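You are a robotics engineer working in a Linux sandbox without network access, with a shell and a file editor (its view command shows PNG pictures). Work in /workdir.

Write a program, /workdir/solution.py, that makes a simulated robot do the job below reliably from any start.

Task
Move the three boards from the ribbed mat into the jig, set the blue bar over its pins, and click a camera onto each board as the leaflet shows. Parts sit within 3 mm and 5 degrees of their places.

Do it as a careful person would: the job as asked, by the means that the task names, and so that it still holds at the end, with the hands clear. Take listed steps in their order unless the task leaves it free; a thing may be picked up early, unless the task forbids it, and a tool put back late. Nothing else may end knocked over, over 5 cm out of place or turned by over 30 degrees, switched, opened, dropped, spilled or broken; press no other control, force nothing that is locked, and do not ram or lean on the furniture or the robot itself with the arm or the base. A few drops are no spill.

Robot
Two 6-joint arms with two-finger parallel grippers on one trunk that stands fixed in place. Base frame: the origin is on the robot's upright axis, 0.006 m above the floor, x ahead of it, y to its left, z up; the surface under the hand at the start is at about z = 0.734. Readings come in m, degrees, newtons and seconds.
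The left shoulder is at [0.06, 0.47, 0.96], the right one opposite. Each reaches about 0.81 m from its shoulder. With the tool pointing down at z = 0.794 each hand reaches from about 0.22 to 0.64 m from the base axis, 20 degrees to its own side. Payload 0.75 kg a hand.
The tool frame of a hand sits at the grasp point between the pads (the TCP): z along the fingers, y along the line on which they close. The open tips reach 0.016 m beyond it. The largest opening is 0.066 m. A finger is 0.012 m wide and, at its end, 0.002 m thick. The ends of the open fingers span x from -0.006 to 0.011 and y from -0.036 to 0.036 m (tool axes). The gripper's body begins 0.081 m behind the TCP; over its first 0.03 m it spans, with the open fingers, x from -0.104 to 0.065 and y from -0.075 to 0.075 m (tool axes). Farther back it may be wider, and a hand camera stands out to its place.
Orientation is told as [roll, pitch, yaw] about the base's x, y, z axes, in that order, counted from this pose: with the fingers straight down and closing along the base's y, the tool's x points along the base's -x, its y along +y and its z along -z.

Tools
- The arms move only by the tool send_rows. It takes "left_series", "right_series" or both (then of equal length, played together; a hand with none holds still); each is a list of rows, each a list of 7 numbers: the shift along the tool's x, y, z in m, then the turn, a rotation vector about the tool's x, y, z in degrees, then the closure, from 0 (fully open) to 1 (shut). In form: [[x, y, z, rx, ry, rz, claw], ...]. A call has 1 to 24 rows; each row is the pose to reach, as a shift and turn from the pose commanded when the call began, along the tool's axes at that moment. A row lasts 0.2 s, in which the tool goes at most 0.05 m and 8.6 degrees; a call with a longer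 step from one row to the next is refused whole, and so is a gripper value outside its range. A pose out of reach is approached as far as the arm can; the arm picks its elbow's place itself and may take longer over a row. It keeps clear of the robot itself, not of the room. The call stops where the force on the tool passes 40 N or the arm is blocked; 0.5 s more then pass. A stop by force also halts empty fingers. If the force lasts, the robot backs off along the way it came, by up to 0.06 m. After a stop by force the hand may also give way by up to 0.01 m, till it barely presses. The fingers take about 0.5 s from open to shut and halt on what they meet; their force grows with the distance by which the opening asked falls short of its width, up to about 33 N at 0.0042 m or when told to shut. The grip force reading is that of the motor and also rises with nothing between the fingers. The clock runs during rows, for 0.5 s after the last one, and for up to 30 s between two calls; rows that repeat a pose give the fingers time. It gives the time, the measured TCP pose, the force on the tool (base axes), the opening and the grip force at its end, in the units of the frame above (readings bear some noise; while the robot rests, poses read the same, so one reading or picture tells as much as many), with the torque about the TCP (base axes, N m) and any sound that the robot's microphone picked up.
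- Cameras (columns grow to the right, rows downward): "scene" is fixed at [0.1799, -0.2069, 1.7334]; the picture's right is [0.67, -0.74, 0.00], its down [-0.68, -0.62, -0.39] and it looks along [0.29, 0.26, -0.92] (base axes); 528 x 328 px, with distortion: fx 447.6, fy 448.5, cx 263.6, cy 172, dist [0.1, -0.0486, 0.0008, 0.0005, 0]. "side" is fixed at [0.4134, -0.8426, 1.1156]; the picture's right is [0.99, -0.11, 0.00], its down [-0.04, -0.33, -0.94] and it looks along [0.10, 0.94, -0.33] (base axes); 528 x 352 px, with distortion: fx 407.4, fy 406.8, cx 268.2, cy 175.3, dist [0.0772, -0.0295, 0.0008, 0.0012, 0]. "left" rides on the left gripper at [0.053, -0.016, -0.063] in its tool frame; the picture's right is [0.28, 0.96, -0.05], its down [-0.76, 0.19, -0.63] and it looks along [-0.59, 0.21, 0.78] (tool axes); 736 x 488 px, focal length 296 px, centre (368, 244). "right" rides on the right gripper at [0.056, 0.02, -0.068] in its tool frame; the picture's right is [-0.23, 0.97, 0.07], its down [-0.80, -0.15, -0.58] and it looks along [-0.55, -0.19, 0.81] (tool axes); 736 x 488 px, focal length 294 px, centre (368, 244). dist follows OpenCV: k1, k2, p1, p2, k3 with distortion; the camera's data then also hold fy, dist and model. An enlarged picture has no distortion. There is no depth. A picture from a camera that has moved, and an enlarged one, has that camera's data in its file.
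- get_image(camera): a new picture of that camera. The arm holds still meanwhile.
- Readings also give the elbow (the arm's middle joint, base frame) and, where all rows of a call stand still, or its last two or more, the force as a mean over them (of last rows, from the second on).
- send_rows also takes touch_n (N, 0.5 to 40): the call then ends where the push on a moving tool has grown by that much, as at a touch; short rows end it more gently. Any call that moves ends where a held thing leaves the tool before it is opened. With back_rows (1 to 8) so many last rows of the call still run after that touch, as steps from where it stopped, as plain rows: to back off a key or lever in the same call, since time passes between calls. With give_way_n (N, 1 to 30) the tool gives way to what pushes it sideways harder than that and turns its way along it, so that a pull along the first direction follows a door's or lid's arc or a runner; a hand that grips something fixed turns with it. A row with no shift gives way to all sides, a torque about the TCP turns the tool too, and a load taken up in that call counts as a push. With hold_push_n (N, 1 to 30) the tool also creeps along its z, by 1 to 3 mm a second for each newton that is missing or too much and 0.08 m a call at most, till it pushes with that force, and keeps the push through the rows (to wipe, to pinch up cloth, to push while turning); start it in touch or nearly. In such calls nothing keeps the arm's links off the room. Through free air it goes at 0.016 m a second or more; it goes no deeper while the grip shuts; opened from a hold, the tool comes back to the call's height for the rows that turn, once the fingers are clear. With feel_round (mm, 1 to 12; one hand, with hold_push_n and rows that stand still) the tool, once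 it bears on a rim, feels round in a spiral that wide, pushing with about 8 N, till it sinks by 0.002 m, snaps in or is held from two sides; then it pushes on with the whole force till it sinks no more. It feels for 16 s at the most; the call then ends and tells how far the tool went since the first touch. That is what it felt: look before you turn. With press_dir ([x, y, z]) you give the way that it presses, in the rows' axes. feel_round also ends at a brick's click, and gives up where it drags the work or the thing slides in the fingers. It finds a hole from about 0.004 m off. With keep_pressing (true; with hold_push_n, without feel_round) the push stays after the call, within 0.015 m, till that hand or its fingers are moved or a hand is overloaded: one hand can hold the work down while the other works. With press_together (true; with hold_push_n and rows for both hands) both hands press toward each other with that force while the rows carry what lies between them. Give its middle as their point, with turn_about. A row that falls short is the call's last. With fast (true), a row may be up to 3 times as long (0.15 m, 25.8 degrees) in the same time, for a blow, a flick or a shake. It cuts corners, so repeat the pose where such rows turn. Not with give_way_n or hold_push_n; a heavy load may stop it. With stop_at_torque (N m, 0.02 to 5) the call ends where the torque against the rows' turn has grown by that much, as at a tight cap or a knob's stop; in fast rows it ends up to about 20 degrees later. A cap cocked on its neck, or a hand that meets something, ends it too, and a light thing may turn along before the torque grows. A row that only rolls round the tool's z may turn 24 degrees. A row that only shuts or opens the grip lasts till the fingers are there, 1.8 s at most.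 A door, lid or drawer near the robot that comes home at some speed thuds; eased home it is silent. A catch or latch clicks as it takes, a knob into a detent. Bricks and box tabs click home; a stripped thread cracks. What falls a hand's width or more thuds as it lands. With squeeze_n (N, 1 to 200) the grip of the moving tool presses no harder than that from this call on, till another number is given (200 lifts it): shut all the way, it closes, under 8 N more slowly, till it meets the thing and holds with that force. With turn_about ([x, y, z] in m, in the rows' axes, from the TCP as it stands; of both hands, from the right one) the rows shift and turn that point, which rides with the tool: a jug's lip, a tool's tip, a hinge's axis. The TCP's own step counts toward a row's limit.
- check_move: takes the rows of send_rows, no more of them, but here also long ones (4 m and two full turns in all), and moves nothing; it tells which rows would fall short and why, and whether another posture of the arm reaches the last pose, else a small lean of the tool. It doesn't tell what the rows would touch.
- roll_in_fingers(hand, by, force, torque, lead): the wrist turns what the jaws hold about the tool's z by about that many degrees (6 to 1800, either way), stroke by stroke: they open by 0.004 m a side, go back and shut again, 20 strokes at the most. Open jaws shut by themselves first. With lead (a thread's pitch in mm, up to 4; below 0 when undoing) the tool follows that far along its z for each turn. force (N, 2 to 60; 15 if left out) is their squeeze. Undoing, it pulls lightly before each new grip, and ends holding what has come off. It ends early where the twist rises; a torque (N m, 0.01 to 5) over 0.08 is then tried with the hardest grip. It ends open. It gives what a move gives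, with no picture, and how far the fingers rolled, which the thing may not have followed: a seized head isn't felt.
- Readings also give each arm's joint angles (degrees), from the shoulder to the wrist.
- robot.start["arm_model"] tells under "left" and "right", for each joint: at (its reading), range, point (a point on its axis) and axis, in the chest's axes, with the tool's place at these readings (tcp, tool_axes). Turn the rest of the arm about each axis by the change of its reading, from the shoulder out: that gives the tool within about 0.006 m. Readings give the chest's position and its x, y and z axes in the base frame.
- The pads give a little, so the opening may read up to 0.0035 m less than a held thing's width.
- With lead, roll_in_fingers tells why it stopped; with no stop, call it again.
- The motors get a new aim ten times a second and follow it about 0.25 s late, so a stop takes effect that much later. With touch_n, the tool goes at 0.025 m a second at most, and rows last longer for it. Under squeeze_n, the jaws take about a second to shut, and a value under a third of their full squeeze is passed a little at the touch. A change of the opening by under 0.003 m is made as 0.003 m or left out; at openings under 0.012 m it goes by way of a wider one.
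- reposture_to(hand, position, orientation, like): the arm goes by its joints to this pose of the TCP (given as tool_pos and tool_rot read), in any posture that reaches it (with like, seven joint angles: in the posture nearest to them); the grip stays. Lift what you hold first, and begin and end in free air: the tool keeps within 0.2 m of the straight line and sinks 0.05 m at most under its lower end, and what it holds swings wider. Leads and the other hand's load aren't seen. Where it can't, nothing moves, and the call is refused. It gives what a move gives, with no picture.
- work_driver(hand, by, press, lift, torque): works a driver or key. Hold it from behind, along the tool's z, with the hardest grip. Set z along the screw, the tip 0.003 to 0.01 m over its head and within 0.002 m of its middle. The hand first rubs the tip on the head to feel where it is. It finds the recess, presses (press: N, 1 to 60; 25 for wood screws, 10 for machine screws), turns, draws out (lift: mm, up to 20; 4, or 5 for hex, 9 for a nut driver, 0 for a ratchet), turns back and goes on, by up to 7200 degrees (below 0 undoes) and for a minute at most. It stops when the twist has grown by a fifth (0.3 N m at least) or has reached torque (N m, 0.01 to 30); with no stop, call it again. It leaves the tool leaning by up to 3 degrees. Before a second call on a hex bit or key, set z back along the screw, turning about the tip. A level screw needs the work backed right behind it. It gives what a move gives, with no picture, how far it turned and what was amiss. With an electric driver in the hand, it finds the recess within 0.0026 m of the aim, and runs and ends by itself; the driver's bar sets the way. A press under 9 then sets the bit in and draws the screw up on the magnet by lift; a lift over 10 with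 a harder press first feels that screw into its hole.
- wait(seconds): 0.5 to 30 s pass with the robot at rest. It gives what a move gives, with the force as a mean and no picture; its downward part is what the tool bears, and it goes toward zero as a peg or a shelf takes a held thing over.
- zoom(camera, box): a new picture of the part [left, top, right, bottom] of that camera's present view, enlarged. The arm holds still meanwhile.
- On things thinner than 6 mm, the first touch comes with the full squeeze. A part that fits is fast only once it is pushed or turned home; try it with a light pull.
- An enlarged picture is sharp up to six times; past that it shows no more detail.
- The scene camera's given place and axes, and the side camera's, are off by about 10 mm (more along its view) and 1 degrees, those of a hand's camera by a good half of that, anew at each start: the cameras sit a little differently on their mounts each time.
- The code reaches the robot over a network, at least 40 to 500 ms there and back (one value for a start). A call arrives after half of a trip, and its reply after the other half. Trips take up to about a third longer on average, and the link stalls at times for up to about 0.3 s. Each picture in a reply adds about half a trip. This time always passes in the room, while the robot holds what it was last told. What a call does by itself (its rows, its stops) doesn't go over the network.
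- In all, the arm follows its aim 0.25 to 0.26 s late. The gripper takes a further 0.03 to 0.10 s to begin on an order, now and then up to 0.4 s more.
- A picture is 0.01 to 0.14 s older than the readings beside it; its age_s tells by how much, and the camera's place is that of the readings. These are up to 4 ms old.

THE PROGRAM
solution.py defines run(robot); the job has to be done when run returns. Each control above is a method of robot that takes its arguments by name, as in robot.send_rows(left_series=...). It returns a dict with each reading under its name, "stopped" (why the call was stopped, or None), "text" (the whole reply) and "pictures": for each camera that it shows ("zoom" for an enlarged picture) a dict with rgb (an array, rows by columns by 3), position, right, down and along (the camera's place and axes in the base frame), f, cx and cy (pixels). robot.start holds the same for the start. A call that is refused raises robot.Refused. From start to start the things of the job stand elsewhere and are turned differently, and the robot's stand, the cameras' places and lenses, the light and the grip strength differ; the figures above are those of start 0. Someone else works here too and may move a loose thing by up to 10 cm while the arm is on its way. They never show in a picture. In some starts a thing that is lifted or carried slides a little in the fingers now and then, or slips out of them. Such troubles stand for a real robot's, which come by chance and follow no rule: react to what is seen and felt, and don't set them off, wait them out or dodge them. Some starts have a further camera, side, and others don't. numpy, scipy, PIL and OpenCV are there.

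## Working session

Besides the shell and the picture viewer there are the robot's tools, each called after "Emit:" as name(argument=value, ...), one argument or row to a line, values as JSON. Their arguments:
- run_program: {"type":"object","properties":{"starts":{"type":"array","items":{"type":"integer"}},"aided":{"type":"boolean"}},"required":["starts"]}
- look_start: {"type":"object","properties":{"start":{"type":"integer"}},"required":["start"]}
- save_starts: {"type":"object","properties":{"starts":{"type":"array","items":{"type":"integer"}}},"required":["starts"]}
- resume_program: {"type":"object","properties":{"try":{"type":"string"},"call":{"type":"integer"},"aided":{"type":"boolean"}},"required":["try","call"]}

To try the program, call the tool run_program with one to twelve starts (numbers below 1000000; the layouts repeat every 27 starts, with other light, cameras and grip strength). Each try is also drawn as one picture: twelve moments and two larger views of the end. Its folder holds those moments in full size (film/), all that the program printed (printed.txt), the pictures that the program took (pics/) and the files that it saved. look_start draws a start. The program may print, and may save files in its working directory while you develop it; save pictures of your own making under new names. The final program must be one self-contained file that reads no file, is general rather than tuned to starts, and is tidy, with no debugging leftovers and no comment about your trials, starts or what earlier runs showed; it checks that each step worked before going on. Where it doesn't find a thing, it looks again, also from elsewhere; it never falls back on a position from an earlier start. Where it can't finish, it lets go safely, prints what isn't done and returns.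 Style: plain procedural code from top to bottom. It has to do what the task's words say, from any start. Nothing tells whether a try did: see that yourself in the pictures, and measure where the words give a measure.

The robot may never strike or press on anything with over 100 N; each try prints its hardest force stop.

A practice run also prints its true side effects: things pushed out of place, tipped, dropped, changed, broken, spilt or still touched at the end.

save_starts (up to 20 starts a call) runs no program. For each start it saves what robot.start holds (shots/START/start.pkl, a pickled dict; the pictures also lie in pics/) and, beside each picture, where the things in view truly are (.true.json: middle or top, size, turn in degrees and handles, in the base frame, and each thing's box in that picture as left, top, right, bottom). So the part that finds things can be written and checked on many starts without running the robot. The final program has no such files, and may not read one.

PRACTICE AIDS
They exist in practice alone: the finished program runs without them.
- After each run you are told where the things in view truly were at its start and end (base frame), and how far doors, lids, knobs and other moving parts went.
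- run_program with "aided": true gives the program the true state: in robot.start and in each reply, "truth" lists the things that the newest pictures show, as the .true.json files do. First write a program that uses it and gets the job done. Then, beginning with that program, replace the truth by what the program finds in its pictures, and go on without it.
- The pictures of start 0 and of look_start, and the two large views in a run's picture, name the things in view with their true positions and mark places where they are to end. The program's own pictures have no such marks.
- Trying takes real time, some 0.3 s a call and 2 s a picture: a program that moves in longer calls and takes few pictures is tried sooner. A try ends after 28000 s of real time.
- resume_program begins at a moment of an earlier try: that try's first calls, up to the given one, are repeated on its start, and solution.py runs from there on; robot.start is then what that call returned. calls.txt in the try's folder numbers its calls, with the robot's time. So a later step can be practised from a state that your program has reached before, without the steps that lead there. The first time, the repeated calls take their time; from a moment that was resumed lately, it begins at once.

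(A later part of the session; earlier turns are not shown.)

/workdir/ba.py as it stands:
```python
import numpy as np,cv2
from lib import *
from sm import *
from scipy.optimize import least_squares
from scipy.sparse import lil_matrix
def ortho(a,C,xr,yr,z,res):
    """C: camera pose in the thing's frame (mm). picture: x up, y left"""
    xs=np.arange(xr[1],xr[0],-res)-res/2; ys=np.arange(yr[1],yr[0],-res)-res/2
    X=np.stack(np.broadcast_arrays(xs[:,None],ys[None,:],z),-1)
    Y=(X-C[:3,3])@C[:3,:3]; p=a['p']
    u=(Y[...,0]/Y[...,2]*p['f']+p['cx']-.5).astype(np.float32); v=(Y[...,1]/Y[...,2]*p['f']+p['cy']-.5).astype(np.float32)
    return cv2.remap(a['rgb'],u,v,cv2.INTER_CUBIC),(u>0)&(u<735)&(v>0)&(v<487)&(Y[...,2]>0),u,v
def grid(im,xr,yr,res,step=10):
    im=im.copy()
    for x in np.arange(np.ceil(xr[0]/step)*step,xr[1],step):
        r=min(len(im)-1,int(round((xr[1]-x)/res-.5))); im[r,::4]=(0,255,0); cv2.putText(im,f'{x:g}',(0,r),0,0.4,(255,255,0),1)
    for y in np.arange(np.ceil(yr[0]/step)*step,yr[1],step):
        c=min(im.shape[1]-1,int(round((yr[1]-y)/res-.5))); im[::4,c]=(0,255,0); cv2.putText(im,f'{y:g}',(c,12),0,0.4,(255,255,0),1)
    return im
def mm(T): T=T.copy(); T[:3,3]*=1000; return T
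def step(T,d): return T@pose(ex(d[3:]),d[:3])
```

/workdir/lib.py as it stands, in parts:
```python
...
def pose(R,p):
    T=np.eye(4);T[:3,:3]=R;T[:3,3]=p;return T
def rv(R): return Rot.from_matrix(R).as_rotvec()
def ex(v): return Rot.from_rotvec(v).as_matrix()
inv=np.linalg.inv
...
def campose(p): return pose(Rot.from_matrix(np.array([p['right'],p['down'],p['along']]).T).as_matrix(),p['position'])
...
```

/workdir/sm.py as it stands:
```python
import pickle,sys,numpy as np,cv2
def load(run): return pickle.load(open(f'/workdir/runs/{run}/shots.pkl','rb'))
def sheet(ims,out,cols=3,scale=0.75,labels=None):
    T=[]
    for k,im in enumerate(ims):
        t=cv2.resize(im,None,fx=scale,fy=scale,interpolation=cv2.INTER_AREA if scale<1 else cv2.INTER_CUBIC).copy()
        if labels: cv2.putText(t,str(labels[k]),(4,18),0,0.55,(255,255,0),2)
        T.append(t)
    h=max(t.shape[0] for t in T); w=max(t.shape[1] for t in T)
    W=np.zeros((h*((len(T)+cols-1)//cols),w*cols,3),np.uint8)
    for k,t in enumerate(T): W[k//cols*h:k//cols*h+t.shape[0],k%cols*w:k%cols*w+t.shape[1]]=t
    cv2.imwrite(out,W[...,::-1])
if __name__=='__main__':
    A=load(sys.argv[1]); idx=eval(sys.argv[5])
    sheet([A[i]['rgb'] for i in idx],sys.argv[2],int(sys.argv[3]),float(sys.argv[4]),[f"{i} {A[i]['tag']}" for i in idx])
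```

View /workdir/v/a.png

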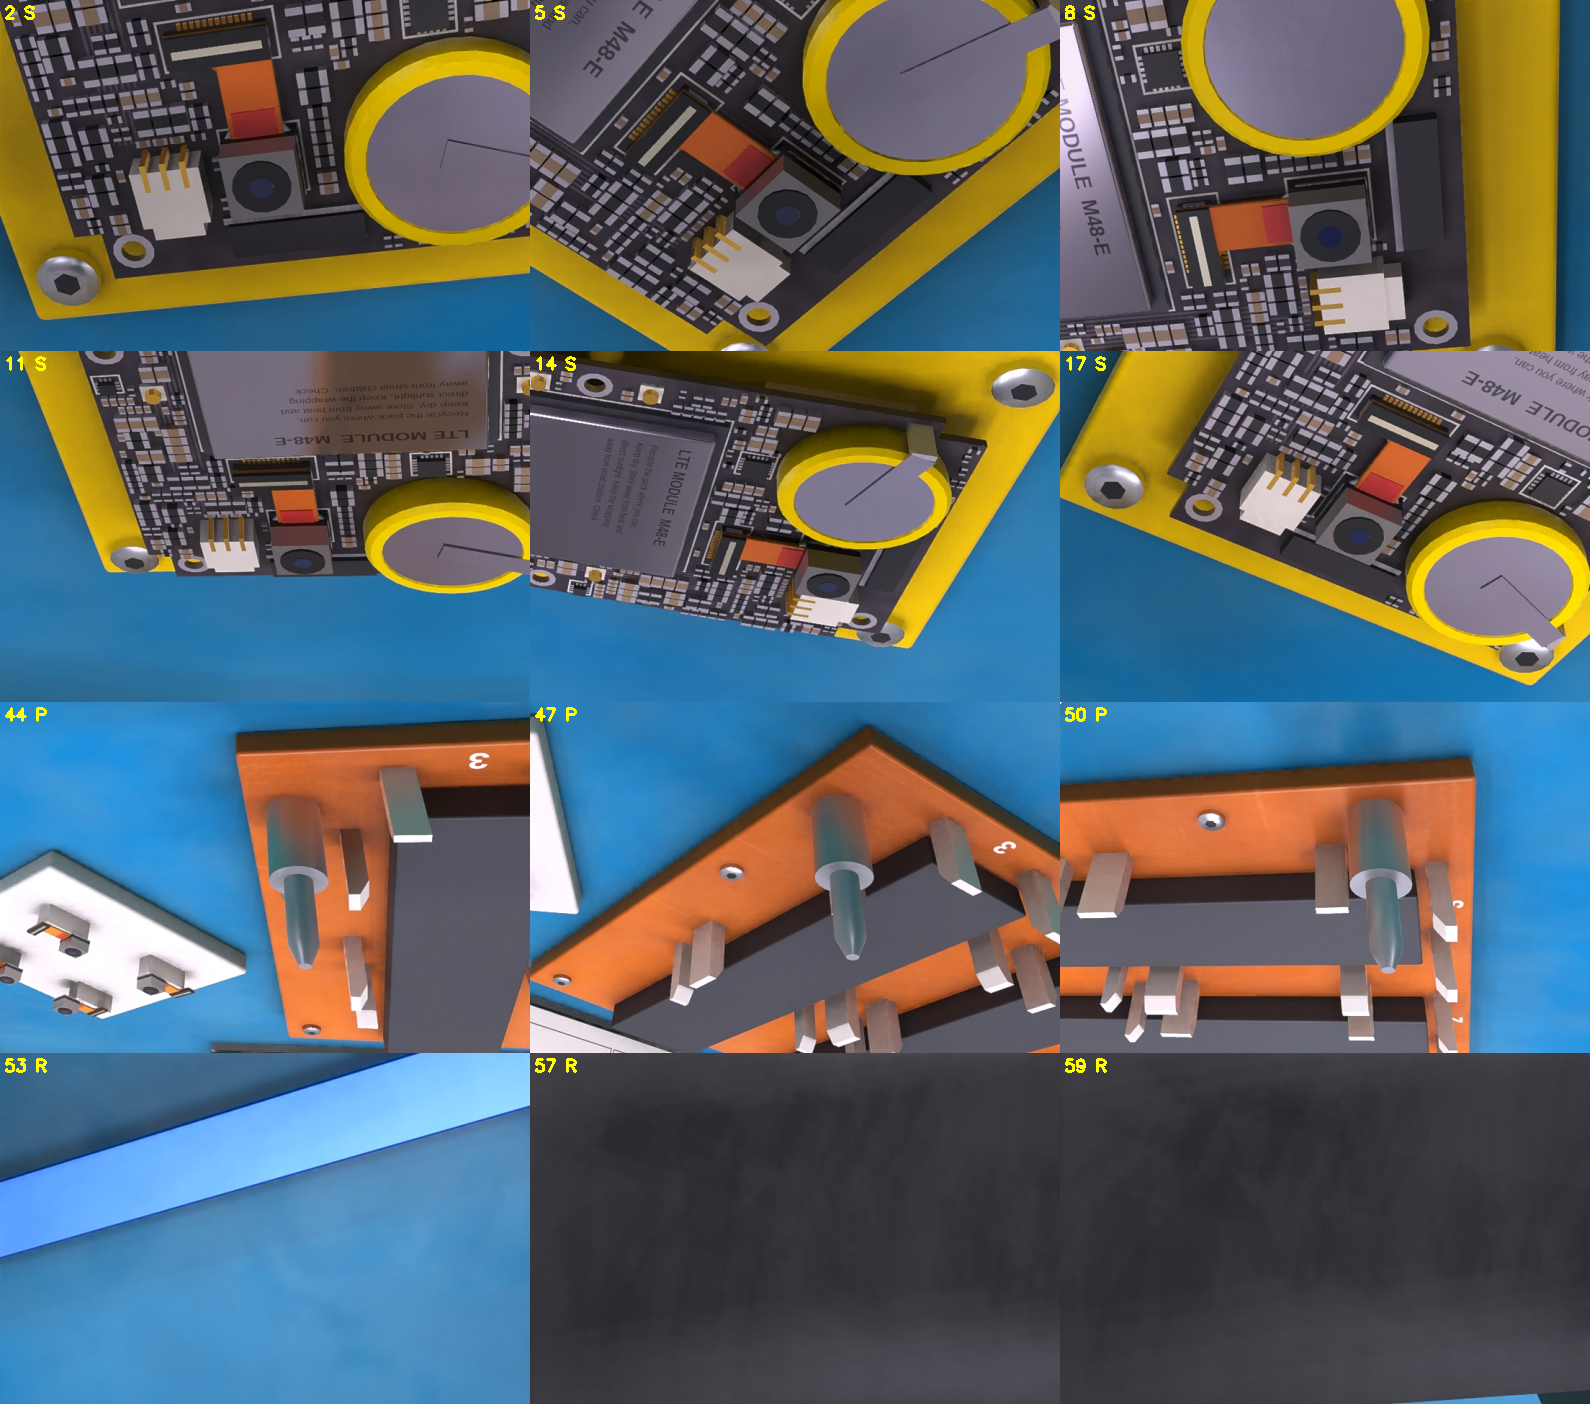

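View /workdir/v/b.png

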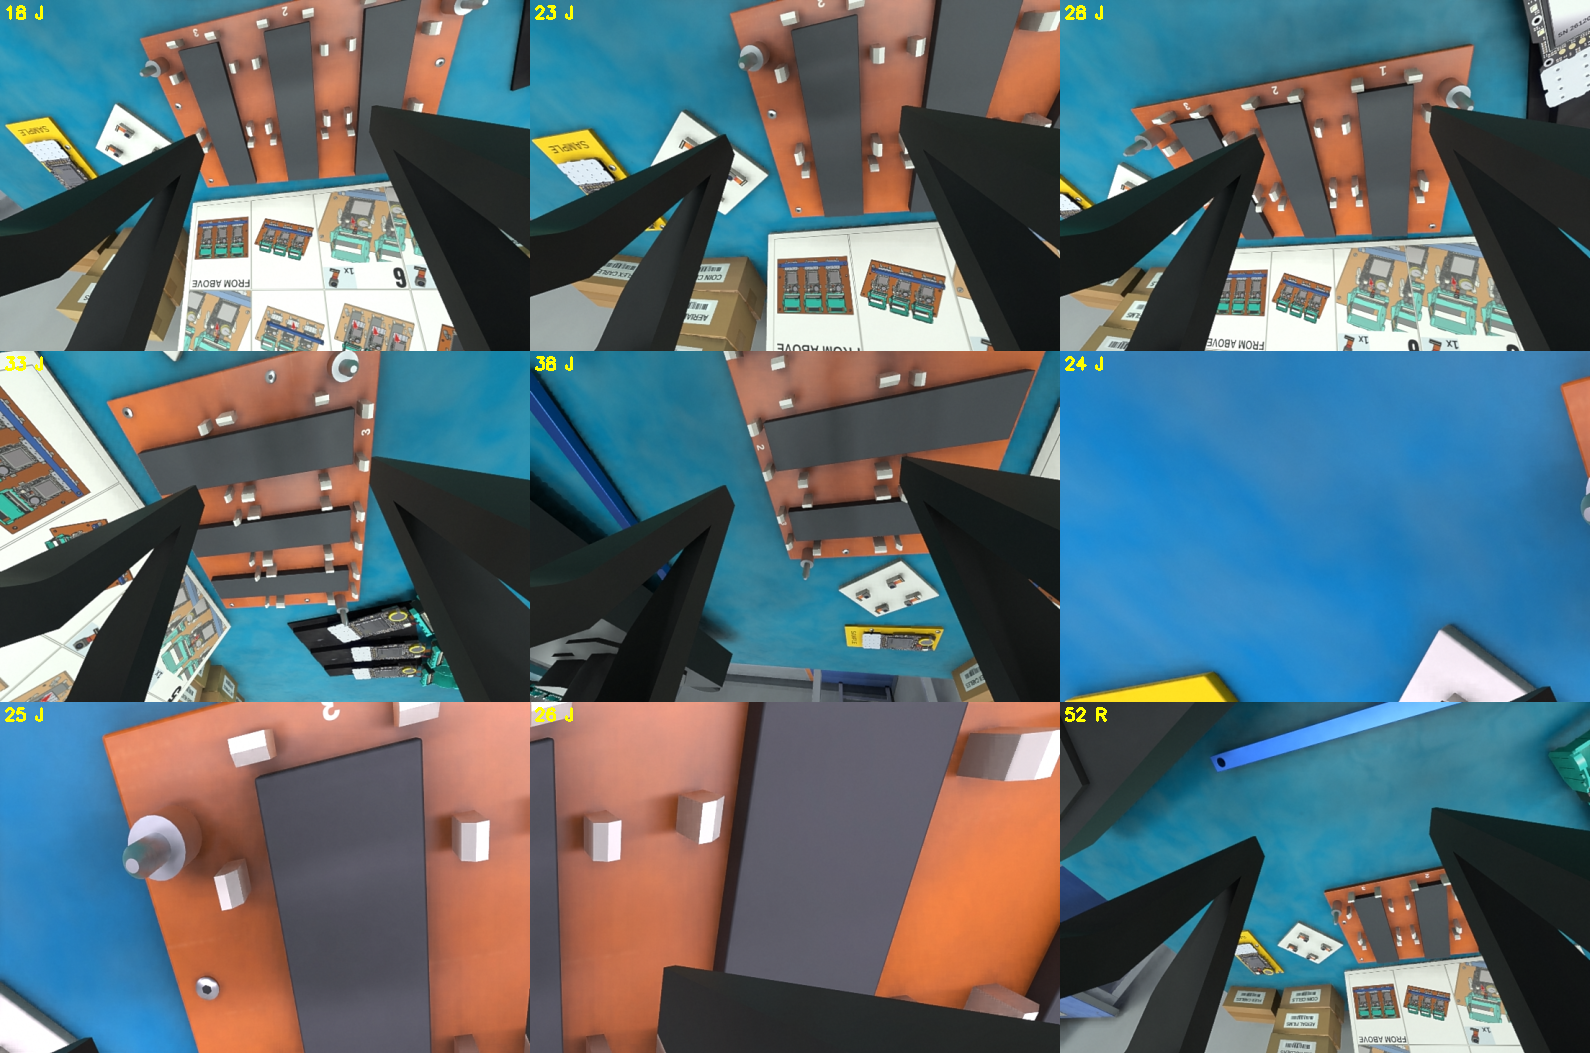

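```bash
cd /workdir
cat > t.py <<'E'
from ba import *
A=load('008_start10')
J=pose(ex([0,0,np.radians(-8.8)]),[555,-230,746.])
xr,yr,res=(-125,115),(-175,175),0.42
T=[]
for i in (18,23,33,28):
    C=inv(J)@mm(campose(A[i]['p'])); W=None
    for k in range(i,i+5):
        im,ok,_,_=ortho(A[k],C,xr,yr,0,res)
        if W is None: W=im
        W[ok]=im[ok]
    T.append(grid(W,xr,yr,res,20))
sheet(T,'v/a.png',2,1)
E
python3 t.py
```

```text
(no output)
```

View /workdir/v/a.png

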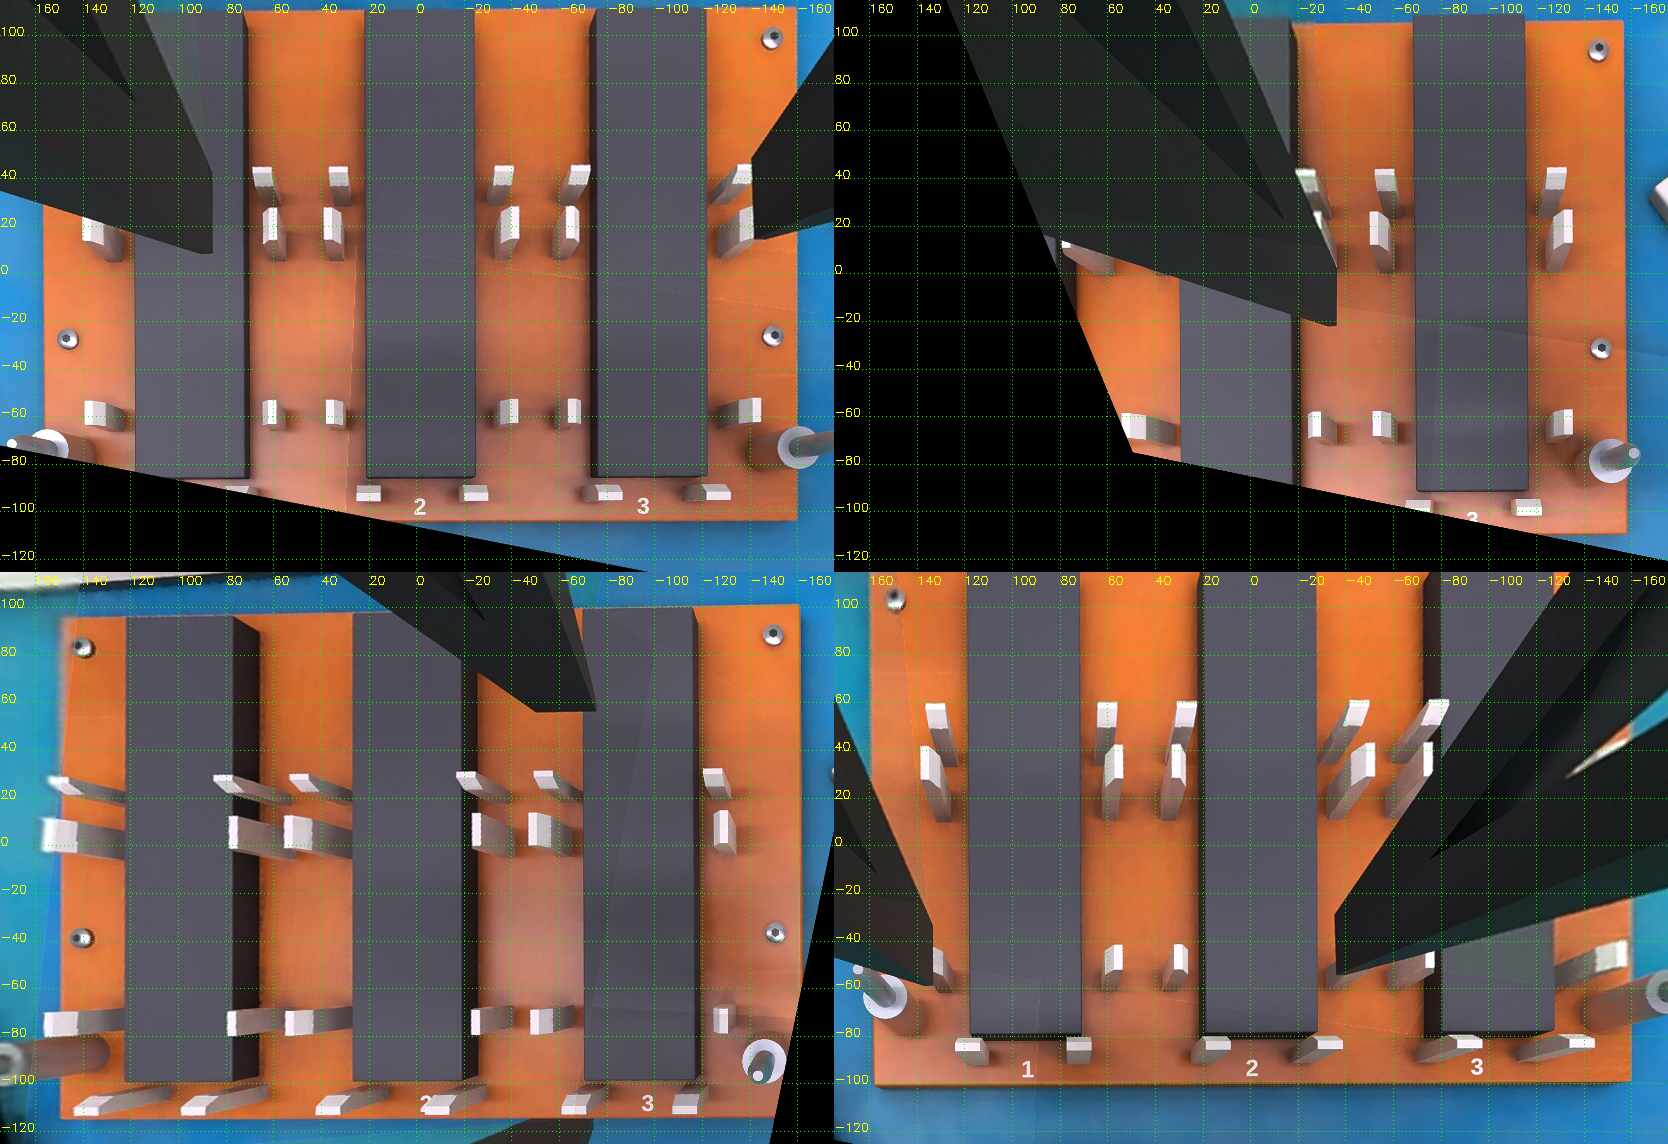

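```bash
cd /workdir; cat > pfit.py <<'E'
"""offline: fit the dimensions of a model made of convex prisms to edges in many views"""
from ba import *
from scipy.spatial import ConvexHull
from scipy import ndimage as ni
def prism(a,b):
    a=np.array(a,float);b=np.array(b,float);n=len(a)
    E=[(a[i],a[(i+1)%n]) for i in range(n)]+[(b[i],b[(i+1)%n]) for i in range(n)]+[(a[i],b[i]) for i in range(n)]
    return dict(V=np.vstack([a,b]),E=np.array(E))
def rect(x0,x1,y0,y1,z): return [[x0,y0,z],[x1,y0,z],[x1,y1,z],[x0,y1,z]]
def box(x0,x1,y0,y1,z0,z1): return prism(rect(x0,x1,y0,y1,z0),rect(x0,x1,y0,y1,z1))
def circ(x,y,z,r,n=16): 
    a=np.arange(n)*2*np.pi/n; return np.c_[x+r*np.cos(a),y+r*np.sin(a),z+0*a]
def flat(a):
    a=np.array(a,float); return dict(V=None,E=np.array([(a[i],a[(i+1)%len(a)]) for i in range(len(a))]))
def cyl(x,y,z0,z1,r0,r1):
    p=prism(circ(x,y,z0,r0),circ(x,y,z1,r1)); p['E']=p['E'][:32]; return p
def sample(parts,step,n=None):
    E=np.vstack([p['E'] for p in parts]); L=np.linalg.norm(E[:,1]-E[:,0],axis=1)
    if n is None: n=np.clip((L/step).astype(int),1,30)
    i=np.repeat(np.arange(len(E)),n); t=np.concatenate([(np.arange(k)+1)/(k+1) for k in n])
    return E[i,0]+(E[i,1]-E[i,0])*t[:,None],(E[i,1]-E[i,0])/np.maximum(L[i,None],1e-9),n
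def visible(parts,P,c,eps=0.03):
    ok=np.ones(len(P),bool); D=c-P
    for p in parts:
        if p['V'] is None: continue
        H=ConvexHull(p['V']).equations; a=P@H[:,:3].T+H[:,3]+eps; b=D@H[:,:3].T
        with np.errstate(all='ignore'): t=-a/b
        lo=np.where(b<0,t,-1e9).max(1); hi=np.where(b>0,t,1e9).min(1)
        ok&=~((np.maximum(lo,0)<np.minimum(hi,1))&~((b==0)&(a>0)).any(1))
    return ok
def proj(p,C,P):
    Y=(P-C[:3,3])@C[:3,:3]; return Y[:,:2]/Y[:,2:]*p['f']+[p['cx'],p['cy']],Y[:,2]
def search(a,C,P,Tn,reach,mask=None,thr=4):
    p=a['p']; u,z=proj(p,C,P); u2,_=proj(p,C,P+0.1*Tn); t=u2-u; t/=np.linalg.norm(t,axis=1)[:,None]+1e-12; n=np.c_[-t[:,1],t[:,0]]
    R=int(np.clip(reach*p['f']/np.median(z),2,60))+1; s=np.arange(-R,R+1)
    if 'blur' not in a: a['blur']=cv2.GaussianBlur(a['rgb'].astype(np.float32),(0,0),0.8)
    V=0
    for k in (-2,0,2):
        Q=(u[:,None]+s[None,:,None]*n[:,None]+k*t[:,None]-.5).astype(np.float32)
        V=V+cv2.remap(a['blur'],Q[...,0],Q[...,1],cv2.INTER_LINEAR,borderMode=cv2.BORDER_REPLICATE)/3
    G=np.linalg.norm(V[:,2:]-V[:,:-2],axis=2)/2; s=s[1:-1]
    pk=np.zeros_like(G); pk[:,1:-1]=G[:,1:-1]*((G[:,1:-1]>=G[:,2:])&(G[:,1:-1]>=G[:,:-2])&(G[:,1:-1]>thr))
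    k=(np.sqrt(pk)*np.exp(-(s/R)**2*1.5)).argmax(1); r=np.arange(len(P)); k=np.clip(k,1,len(s)-2)
    g0,g1,g2=G[r,k-1],G[r,k],G[r,k+1]; d=s[k]+0.5*(g0-g2)/np.minimum(g0-2*g1+g2,-1e-6)
    h,w=a['rgb'].shape[:2]
    ok=(pk[r,k]>0)&(z>0)&(u[:,0]>5)&(u[:,0]<w-5)&(u[:,1]>5)&(u[:,1]<h-5)
    if mask is not None: ok&=~mask[np.clip(u[:,1].astype(int),0,h-1),np.clip(u[:,0].astype(int),0,w-1)]
    return ok,u+d[:,None]*n,n
def fit(model,par,free,views,Cs,reaches,step=3,prior=None,camfree=True,masks=None,thr=4):
    """views: list of lists of shots"""
    for reach in reaches:
        parts=model(par); P,Tn,cnt=sample(parts,step); obs=[]
        for v,shots in enumerate(views):
            vis=np.where(visible(parts,P,Cs[v][:3,3]))[0]
            for a in shots:
                ok,m,n=search(a,Cs[v],P[vis],Tn[vis],reach,a.get('mask'),thr)
                if ok.any(): obs.append((v,a['p'],vis[ok],m[ok],n[ok]))
        fr=free if reach<=reaches[0]/1.5 or not camfree else []
        for it in range(4):
            P0=sample(model(par),step,cnt)[0]; dP=[]
            for k in fr:
                q=dict(par); q[k]+=1e-3; dP.append((sample(model(q),step,cnt)[0]-P0)/1e-3)
            N=len(fr)+6*len(views); H=np.zeros((N,N)); g=np.zeros(N); allr=[]
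            for v,p,idx,m,n in obs:
                C=Cs[v]; Y=(P0[idx]-C[:3,3])@C[:3,:3]; u=Y[:,:2]/Y[:,2:]*p['f']+[p['cx'],p['cy']]
                r=((u-m)*n).sum(1); dY=np.c_[n*p['f']/Y[:,2:],-(n*Y[:,:2]).sum(1)*p['f']/Y[:,2]**2]
                J=np.zeros((len(r),N))
                for j in range(len(fr)): J[:,j]=(dY*(dP[j][idx]@C[:3,:3])).sum(1)
                J[:,len(fr)+6*v:len(fr)+6*v+6]=np.c_[-dY,np.cross(dY,Y)]
                sc=np.maximum(0.5,reach*p['f']/Y[:,2]/4); w=1/(1+(r/sc)**2)**2/sc**2
                H+=J.T@(J*w[:,None]); g+=J.T@(w*r); allr.append(r)
            H[np.arange(len(fr)),np.arange(len(fr))]+=1
            cw=np.tile([.01]*3+[100]*3,len(views))*(1 if camfree else 1e9); H[len(fr):,len(fr):]+=np.diag(cw)
            d=-np.linalg.solve(H,g)
            for j,k in enumerate(fr): par[k]+=d[j]
            Cs=[step_(Cs[v],d[len(fr)+6*v:len(fr)+6*v+6]) for v in range(len(views))]
        print(reach,len(np.concatenate(allr)),np.median(np.abs(np.concatenate(allr))).round(2),end=' | ')
    print(); return par,Cs
step_=step
def draw(a,C,parts,st=1):
    P,Tn,_=sample(parts,st,np.full(sum(len(p['E']) for p in parts),12)); ok=visible(parts,P,C[:3,3]); u,z=proj(a['p'],C,P[ok]); im=a['rgb'].copy()
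    for x,y in u[(z>0)&(np.abs(u)<3000).all(1)]: cv2.circle(im,(int(round((x-.5)*8)),int(round((y-.5)*8))),6,(0,255,0),-1,cv2.LINE_AA,3)
    return im
def darkmask(a,t=52):
    m=cv2.GaussianBlur(a['rgb'],(0,0),2).max(2)<t
    return cv2.dilate(cv2.morphologyEx(m.astype(np.uint8),cv2.MORPH_OPEN,np.ones((25,25))),np.ones((15,15)))>0
E
cat > fit_jig.py <<'E'
from pfit import *
A=load('008_start10'); B=load('007_start10')
views=[A[i:i+5] for i in (18,23,28,33,38)]+[A[i:i+3] for i in (43,46,49)]+[B[i:i+4] for i in (54,58,62,66,70,74)]
for v in views:
    for a in v: a['mask']=darkmask(a)
J=pose(ex([0,0,np.radians(-8.8)]),[556,-230,746.])
Cs=[inv(J)@mm(campose(v[0]['p'])) for v in views]
par=dict(L=107,W=158,T=8,pitch=94,pw=22,p0=-89.5,p1=107,ph=10)
def base(q):
    P=[box(-q['L'],q['L'],-q['W'],q['W'],-q['T'],0)]
    for s in (-1,0,1): P.append(box(q['p0'],q['p1'],s*q['pitch']-q['pw'],s*q['pitch']+q['pw'],0,q['ph']))
    return P
par,Cs=fit(base,par,['L','W','T','pw','p0','p1','ph'],views,Cs,[14,14,10,10,7,7,4,4,2,2,1,1],step=5,thr=10)
print({k:round(v,2) for k,v in par.items()})
pickle.dump((par,Cs),open('jig0.pkl','wb'))
sheet([draw(views[v][k],Cs[v],base(par)) for v,k in [(0,0),(1,0),(2,0),(3,0),(4,0),(5,1),(6,1),(7,1),(8,0),(9,0),(10,0),(11,0),(12,0),(13,0)]],'v/a.png',4,0.55)
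for v,C in zip(views,Cs): D=(J@C)@inv(mm(campose(v[0]['p']))); print(np.round((J@C)[:3,3]-v[0]['p']['position']*1000,1),np.round(np.degrees(rv(D[:3,:3])),1))
E
python3 fit_jig.py
```

```text
14 10565 1.85 | 14 10473 1.34 | 10 10243 1.05 | 10 10227 0.97 | 7 9905 0.39 | 7 9745 0.42 | 4 9493 0.29 | 4 9534 0.26 | 2 9014 0.22 | 2 9004 0.22 | 1 8780 0.2 | 1 8768 0.19 | 
{'L': np.float64(107.88), 'W': np.float64(158.93), 'T': np.float64(7.44), 'pitch': 94, 'pw': np.float64(22.32), 'p0': np.float64(-89.42), 'p1': np.float64(100.29), 'ph': np.float64(9.63)}
[-1.4  1.   1.2] [ 0.2  0.2 -0.2]
[ 2.9 -2.2 -0.5] [ 0.3 -0.1 -0.4]
[-5.6  1.6 -0.3] [ 0.1  0.2 -0.3]
[-4.3  0.1 -1.9] [ 1.  -0.5 -0.3]
[-1.9  4.3  0.5] [ 0.7  0.8 -0.3]
[1.1 5.2 1.5] [-0.1  0.3 -0.5]
[ 3.4 -8.5 -3.8] [ 0.4 -0.6 -0.6]
[-10.4  -1.4  -5.3] [ 0.9 -1.  -1.1]
[-1.9 -0.5  1. ] [ 0.2  0.1 -0.2]
[ 3.  -2.8 -1.5] [ 0.3 -0.2 -0.5]
[-5.1  1.6 -0.7] [ 0.1  0.2 -0.4]
[-8.8 -2.1 -2.3] [ 0.6 -0.5 -0.4]
[-25.8   7.3  -6.3] [ 1.  -2.  -3.2]
[-3.9 -4.7 -2.1] [-0.2  0.2 -0.7]
```

View /workdir/v/a.png

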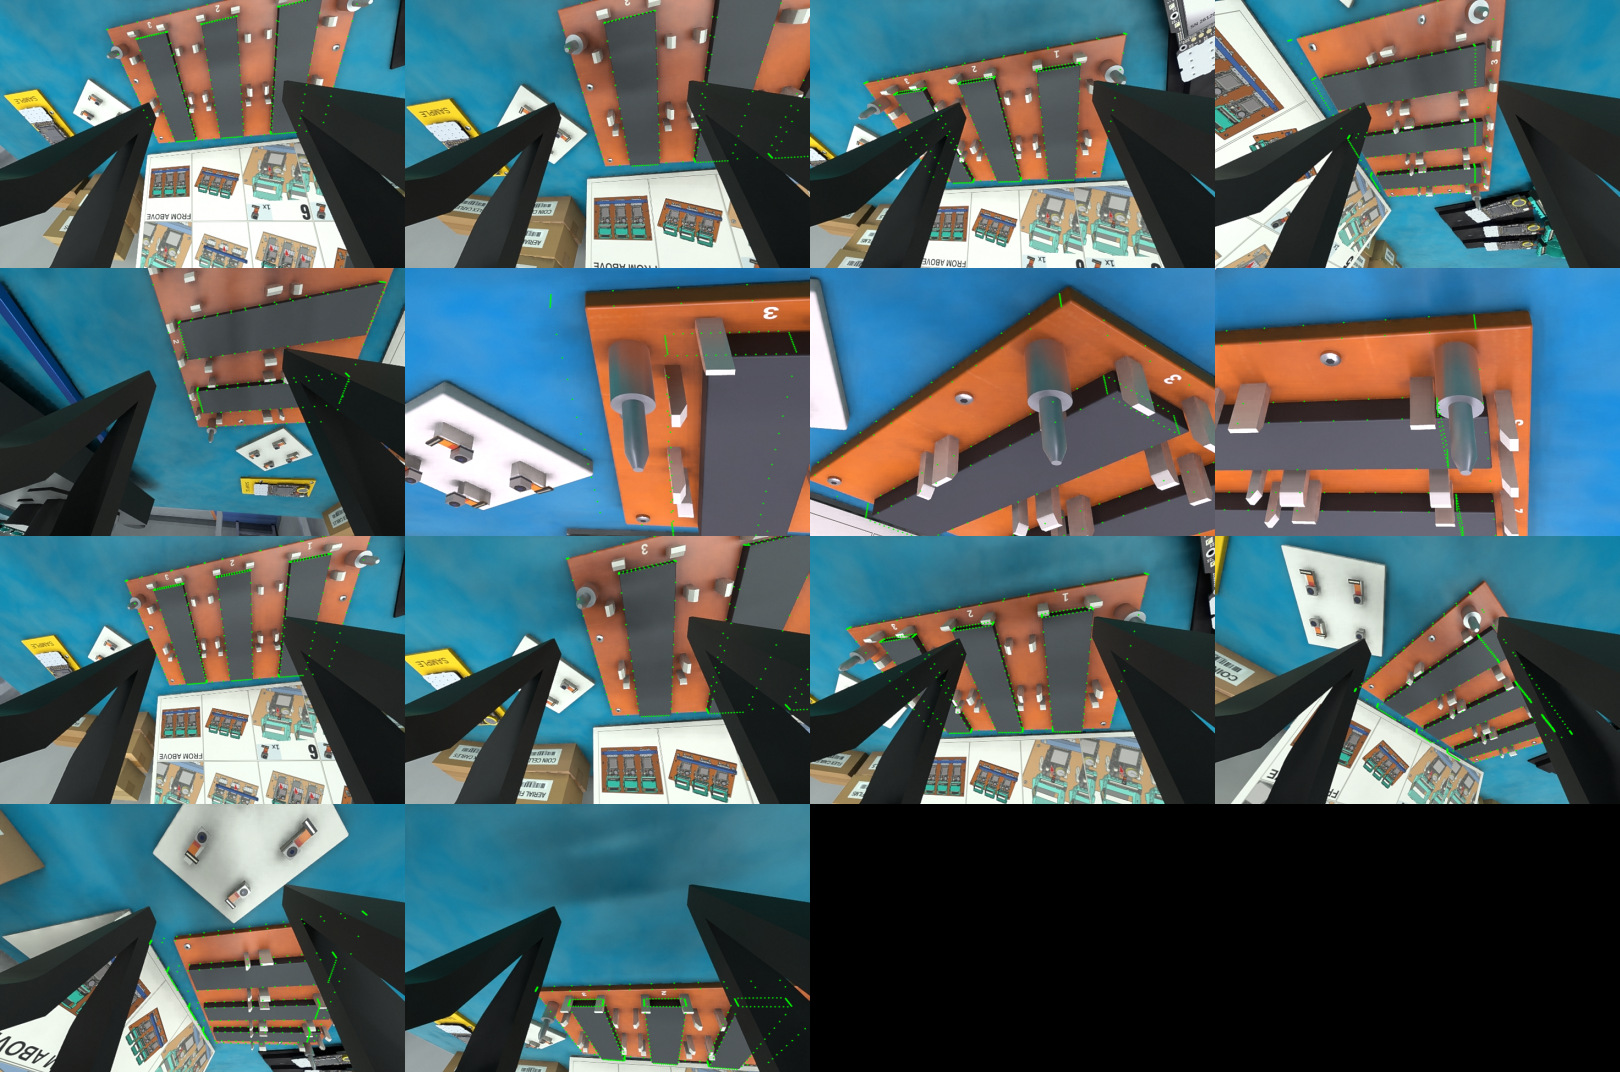

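```bash
cd /workdir; cat >> pfit.py <<'E'
def coarse(a,C,parts,rng,st,step=4,blur=1.5):
    P,Tn,_=sample(parts,step); vis=visible(parts,P,C[:3,3]); P,Tn=P[vis],Tn[vis]
    im=cv2.GaussianBlur(a['rgb'].astype(np.float32),(0,0),blur); gx=cv2.Sobel(im,-1,1,0)/8; gy=cv2.Sobel(im,-1,0,1)/8
    if a.get('mask') is not None: gx[a['mask']]=0; gy[a['mask']]=0
    u,z=proj(a['p'],C,P); t=proj(a['p'],C,P+.1*Tn)[0]-u; t/=np.linalg.norm(t,axis=1)[:,None]
    best=(-1,None)
    for dx in np.arange(-rng,rng+.01,st):
        for dy in np.arange(-rng,rng+.01,st):
            u,z=proj(a['p'],C,P+[dx,dy,0]); u=(u-.5).astype(np.float32)[None]
            g=-t[:,1:]*cv2.remap(gx,u,None,1)[0]+t[:,:1]*cv2.remap(gy,u,None,1)[0]
            s=np.sqrt(np.linalg.norm(g,axis=1)).sum()
            if s>best[0]: best=(s,[dx,dy,0])
    return pose(np.eye(3),-np.array(best[1]))@C
E
cat > fit_jig.py <<'E'
from pfit import *
A=load('008_start10'); B=load('007_start10')
views=[A[i:i+5] for i in (18,23,28,33,38)]+[A[i:i+3] for i in (43,46,49)]+[B[i:i+4] for i in (54,58,62,66,70,74)]
for v in views:
    for a in v: a['mask']=darkmask(a)
J=pose(ex([0,0,np.radians(-8.6)]),[557,-230,746.])
Cs=[inv(J)@mm(campose(v[0]['p'])) for v in views]
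par=dict(L=107,W=158,T=8,pitch=94,pw=22,p0=-89.5,p1=102,ph=10,
  si=31.5,so=36,sc=33.5,h=23,hc=18,a0=-69.5,a1=-58.5,b0=2,b1=15,
  f0=25.5,f1=30,fc=27.5,fy0=27,fy1=35,n0=-97,n1=-92.5,nc=-94.5,ny0=16,ny1=26,
  px=-79,py=143,r0=8,z0=24,r1=3.5,z1=46,z2=53,r2=1.5)
def base(q):
    P=[box(-q['L'],q['L'],-q['W'],q['W'],-q['T'],0)]
    for s in (-1,0,1): P.append(box(q['p0'],q['p1'],s*q['pitch']-q['pw'],s*q['pitch']+q['pw'],0,q['ph']))
    return P
def full(q):
    P=base(q)
    prof=lambda i,o,c:[(i,0),(i,q['hc']),(c,q['h']),(o,q['h']),(o,0)]
    for s in (-1,0,1):
        y=s*q['pitch']
        for m in (-1,1):
            for x0,x1 in ((q['a0'],q['a1']),(q['b0'],q['b1'])):
                P.append(prism(*[[(x,y+m*a,z) for a,z in prof(q['si'],q['so'],q['sc'])] for x in (x0,x1)]))
            P.append(prism(*[[(a,y+m*yy,z) for a,z in prof(q['f0'],q['f1'],q['fc'])] for yy in (q['fy0'],q['fy1'])]))
            P.append(prism(*[[(a,y+m*yy,z) for a,z in prof(q['n1'],q['n0'],q['nc'])] for yy in (q['ny0'],q['ny1'])]))
    for m in (-1,1):
        P+=[cyl(q['px'],m*q['py'],0,q['z0'],q['r0'],q['r0']),cyl(q['px'],m*q['py'],q['z0'],q['z1'],q['r1'],q['r1']),cyl(q['px'],m*q['py'],q['z1'],q['z2'],q['r1'],q['r2'])]
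    return P
if __name__=='__main__':
  Cs=[coarse(v[0],C,base(par),24,2,blur=2) for v,C in zip(views,Cs)]
  par,Cs=fit(base,par,['L','W','T','pw','p0','p1','ph'],views,Cs,[6,6,6,4,4,2,2,1,1],step=5,thr=10)
  print({k:round(float(v),2) for k,v in par.items()})
  pickle.dump((par,Cs),open('jig0.pkl','wb'))
  sheet([draw(views[v][k],Cs[v],full(par)) for v,k in [(1,2),(3,2),(5,1),(6,1),(7,1),(13,2)]],'v/a.png',2,1)
  for v,C in zip(views,Cs): D=(J@C)@inv(mm(campose(v[0]['p']))); print(np.round((J@C)[:3,3]-v[0]['p']['position']*1000,1),np.round(np.degrees(rv(D[:3,:3])),1))
E
python3 fit_jig.py
```

```text
6 10370 0.84 | 6 10409 0.72 | 6 10325 0.71 | 4 10171 0.29 | 4 10011 0.24 | 2 9632 0.21 | 2 9679 0.2 | 1 9542 0.18 | 1 9526 0.18 | 
{'L': 107.9, 'W': 159.03, 'T': 7.86, 'pitch': 94.0, 'pw': 22.31, 'p0': -89.53, 'p1': 100.13, 'ph': 9.7, 'si': 31.5, 'so': 36.0, 'sc': 33.5, 'h': 23.0, 'hc': 18.0, 'a0': -69.5, 'a1': -58.5, 'b0': 2.0, 'b1': 15.0, 'f0': 25.5, 'f1': 30.0, 'fc': 27.5, 'fy0': 27.0, 'fy1': 35.0, 'n0': -97.0, 'n1': -92.5, 'nc': -94.5, 'ny0': 16.0, 'ny1': 26.0, 'px': -79.0, 'py': 143.0, 'r0': 8.0, 'z0': 24.0, 'r1': 3.5, 'z1': 46.0, 'z2': 53.0, 'r2': 1.5}
[-0.4  0.8  1.3] [ 0.2  0.2 -0. ]
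[ 4.1 -2.5 -0.3] [ 0.3 -0.  -0.2]
[-5.1  1.1 -0.3] [ 0.1  0.2 -0.1]
[ 7.1 -1.5 -1.6] [ 1.  -0.5 -0.2]
[-1.5  4.3  0.4] [ 0.6  0.7 -0.1]
[  2.2 -10.   -2.6] [ 0.2 -0.1 -0.6]
[  8.4 -10.5  -2.8] [ 0.3 -0.7 -0.6]
[12.5 -7.5 -2.8] [ 0.7 -0.7 -0.5]
[-1.  -0.8  1.1] [ 0.2  0.1 -0.1]
[ 4.3 -3.1 -1.2] [ 0.2 -0.1 -0.3]
[-4.5  1.1 -0.6] [ 0.1  0.2 -0.2]
[-12.1  -1.9  -1.7] [ 0.6 -0.5 -0.2]
[14.4 -1.6 -2.9] [ 0.9 -0.7 -0.2]
[-3.2 -5.6 -2. ] [-0.2  0.2 -0.5]
```

View /workdir/v/a.png

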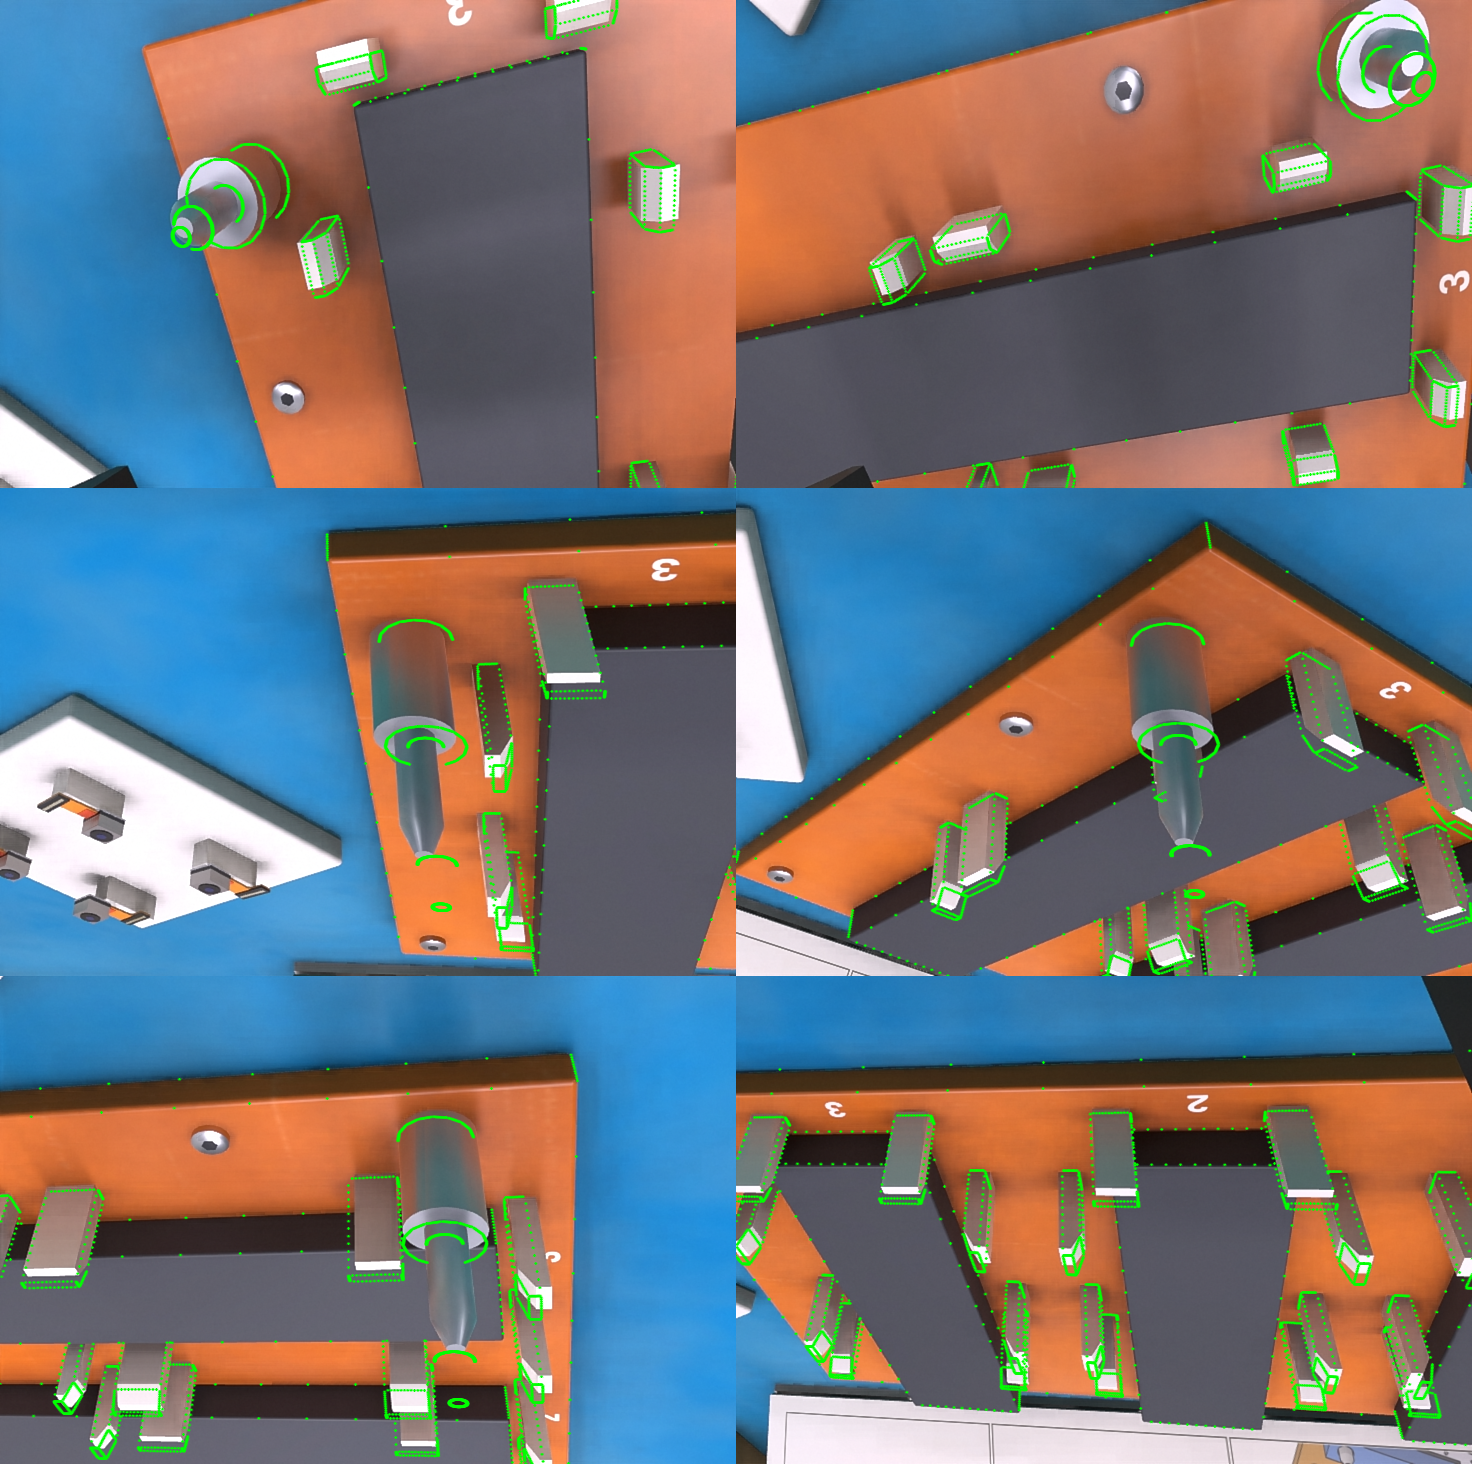

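```bash
cd /workdir; cat > t.py <<'E'
from fit_jig import *
par,Cs=pickle.load(open('jig0.pkl','rb'))
par.update(h=20.2,hc=16.5,z0=21,z2=44.5,z1=38,py=144.6,px=-79.6,n0=-98,n1=-93.5,nc=-96,a0=-69,a1=-59,b0=2.5,b1=14.5,sc=34,fc=28)
free=[k for k in par if k not in('pitch',)]
par,Cs=fit(full,par,free,views,Cs,[2,1.3,1.3,1,1,.8,.8,.6,.6,.5,.5],step=2,thr=5)
print({k:round(float(v),2) for k,v in par.items()})
pickle.dump((par,Cs),open('jig1.pkl','wb'))
sheet([draw(views[v][k],Cs[v],full(par)) for v,k in [(1,2),(3,2),(6,2),(7,2)]],'v/a.png',2,1)
E
python3 t.py
```

```text
2 38090 0.69 | 1.3 33953 0.37 | 1.3 34948 0.29 | 1 35265 0.25 | 1 37125 0.24 | 0.8 36522 0.22 | 0.8 36412 0.22 | 0.6 35933 0.21 | 0.6 35762 0.21 | 0.5 35497 0.2 | 0.5 35463 0.2 | 
{'L': 107.97, 'W': 159.14, 'T': 7.65, 'pitch': 94.0, 'pw': 22.29, 'p0': -89.51, 'p1': 100.09, 'ph': 9.86, 'si': 31.58, 'so': 37.37, 'sc': 34.18, 'h': 20.93, 'hc': 16.64, 'a0': -69.31, 'a1': -59.96, 'b0': 2.15, 'b1': 14.53, 'f0': 25.16, 'f1': 30.42, 'fc': 28.21, 'fy0': 28.54, 'fy1': 35.79, 'n0': -99.44, 'n1': -93.2, 'nc': -96.26, 'ny0': 16.27, 'ny1': 25.57, 'px': -79.46, 'py': 145.08, 'r0': 8.36, 'z0': 22.49, 'r1': 4.16, 'z1': 37.27, 'z2': 44.94, 'r2': 1.67}
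```

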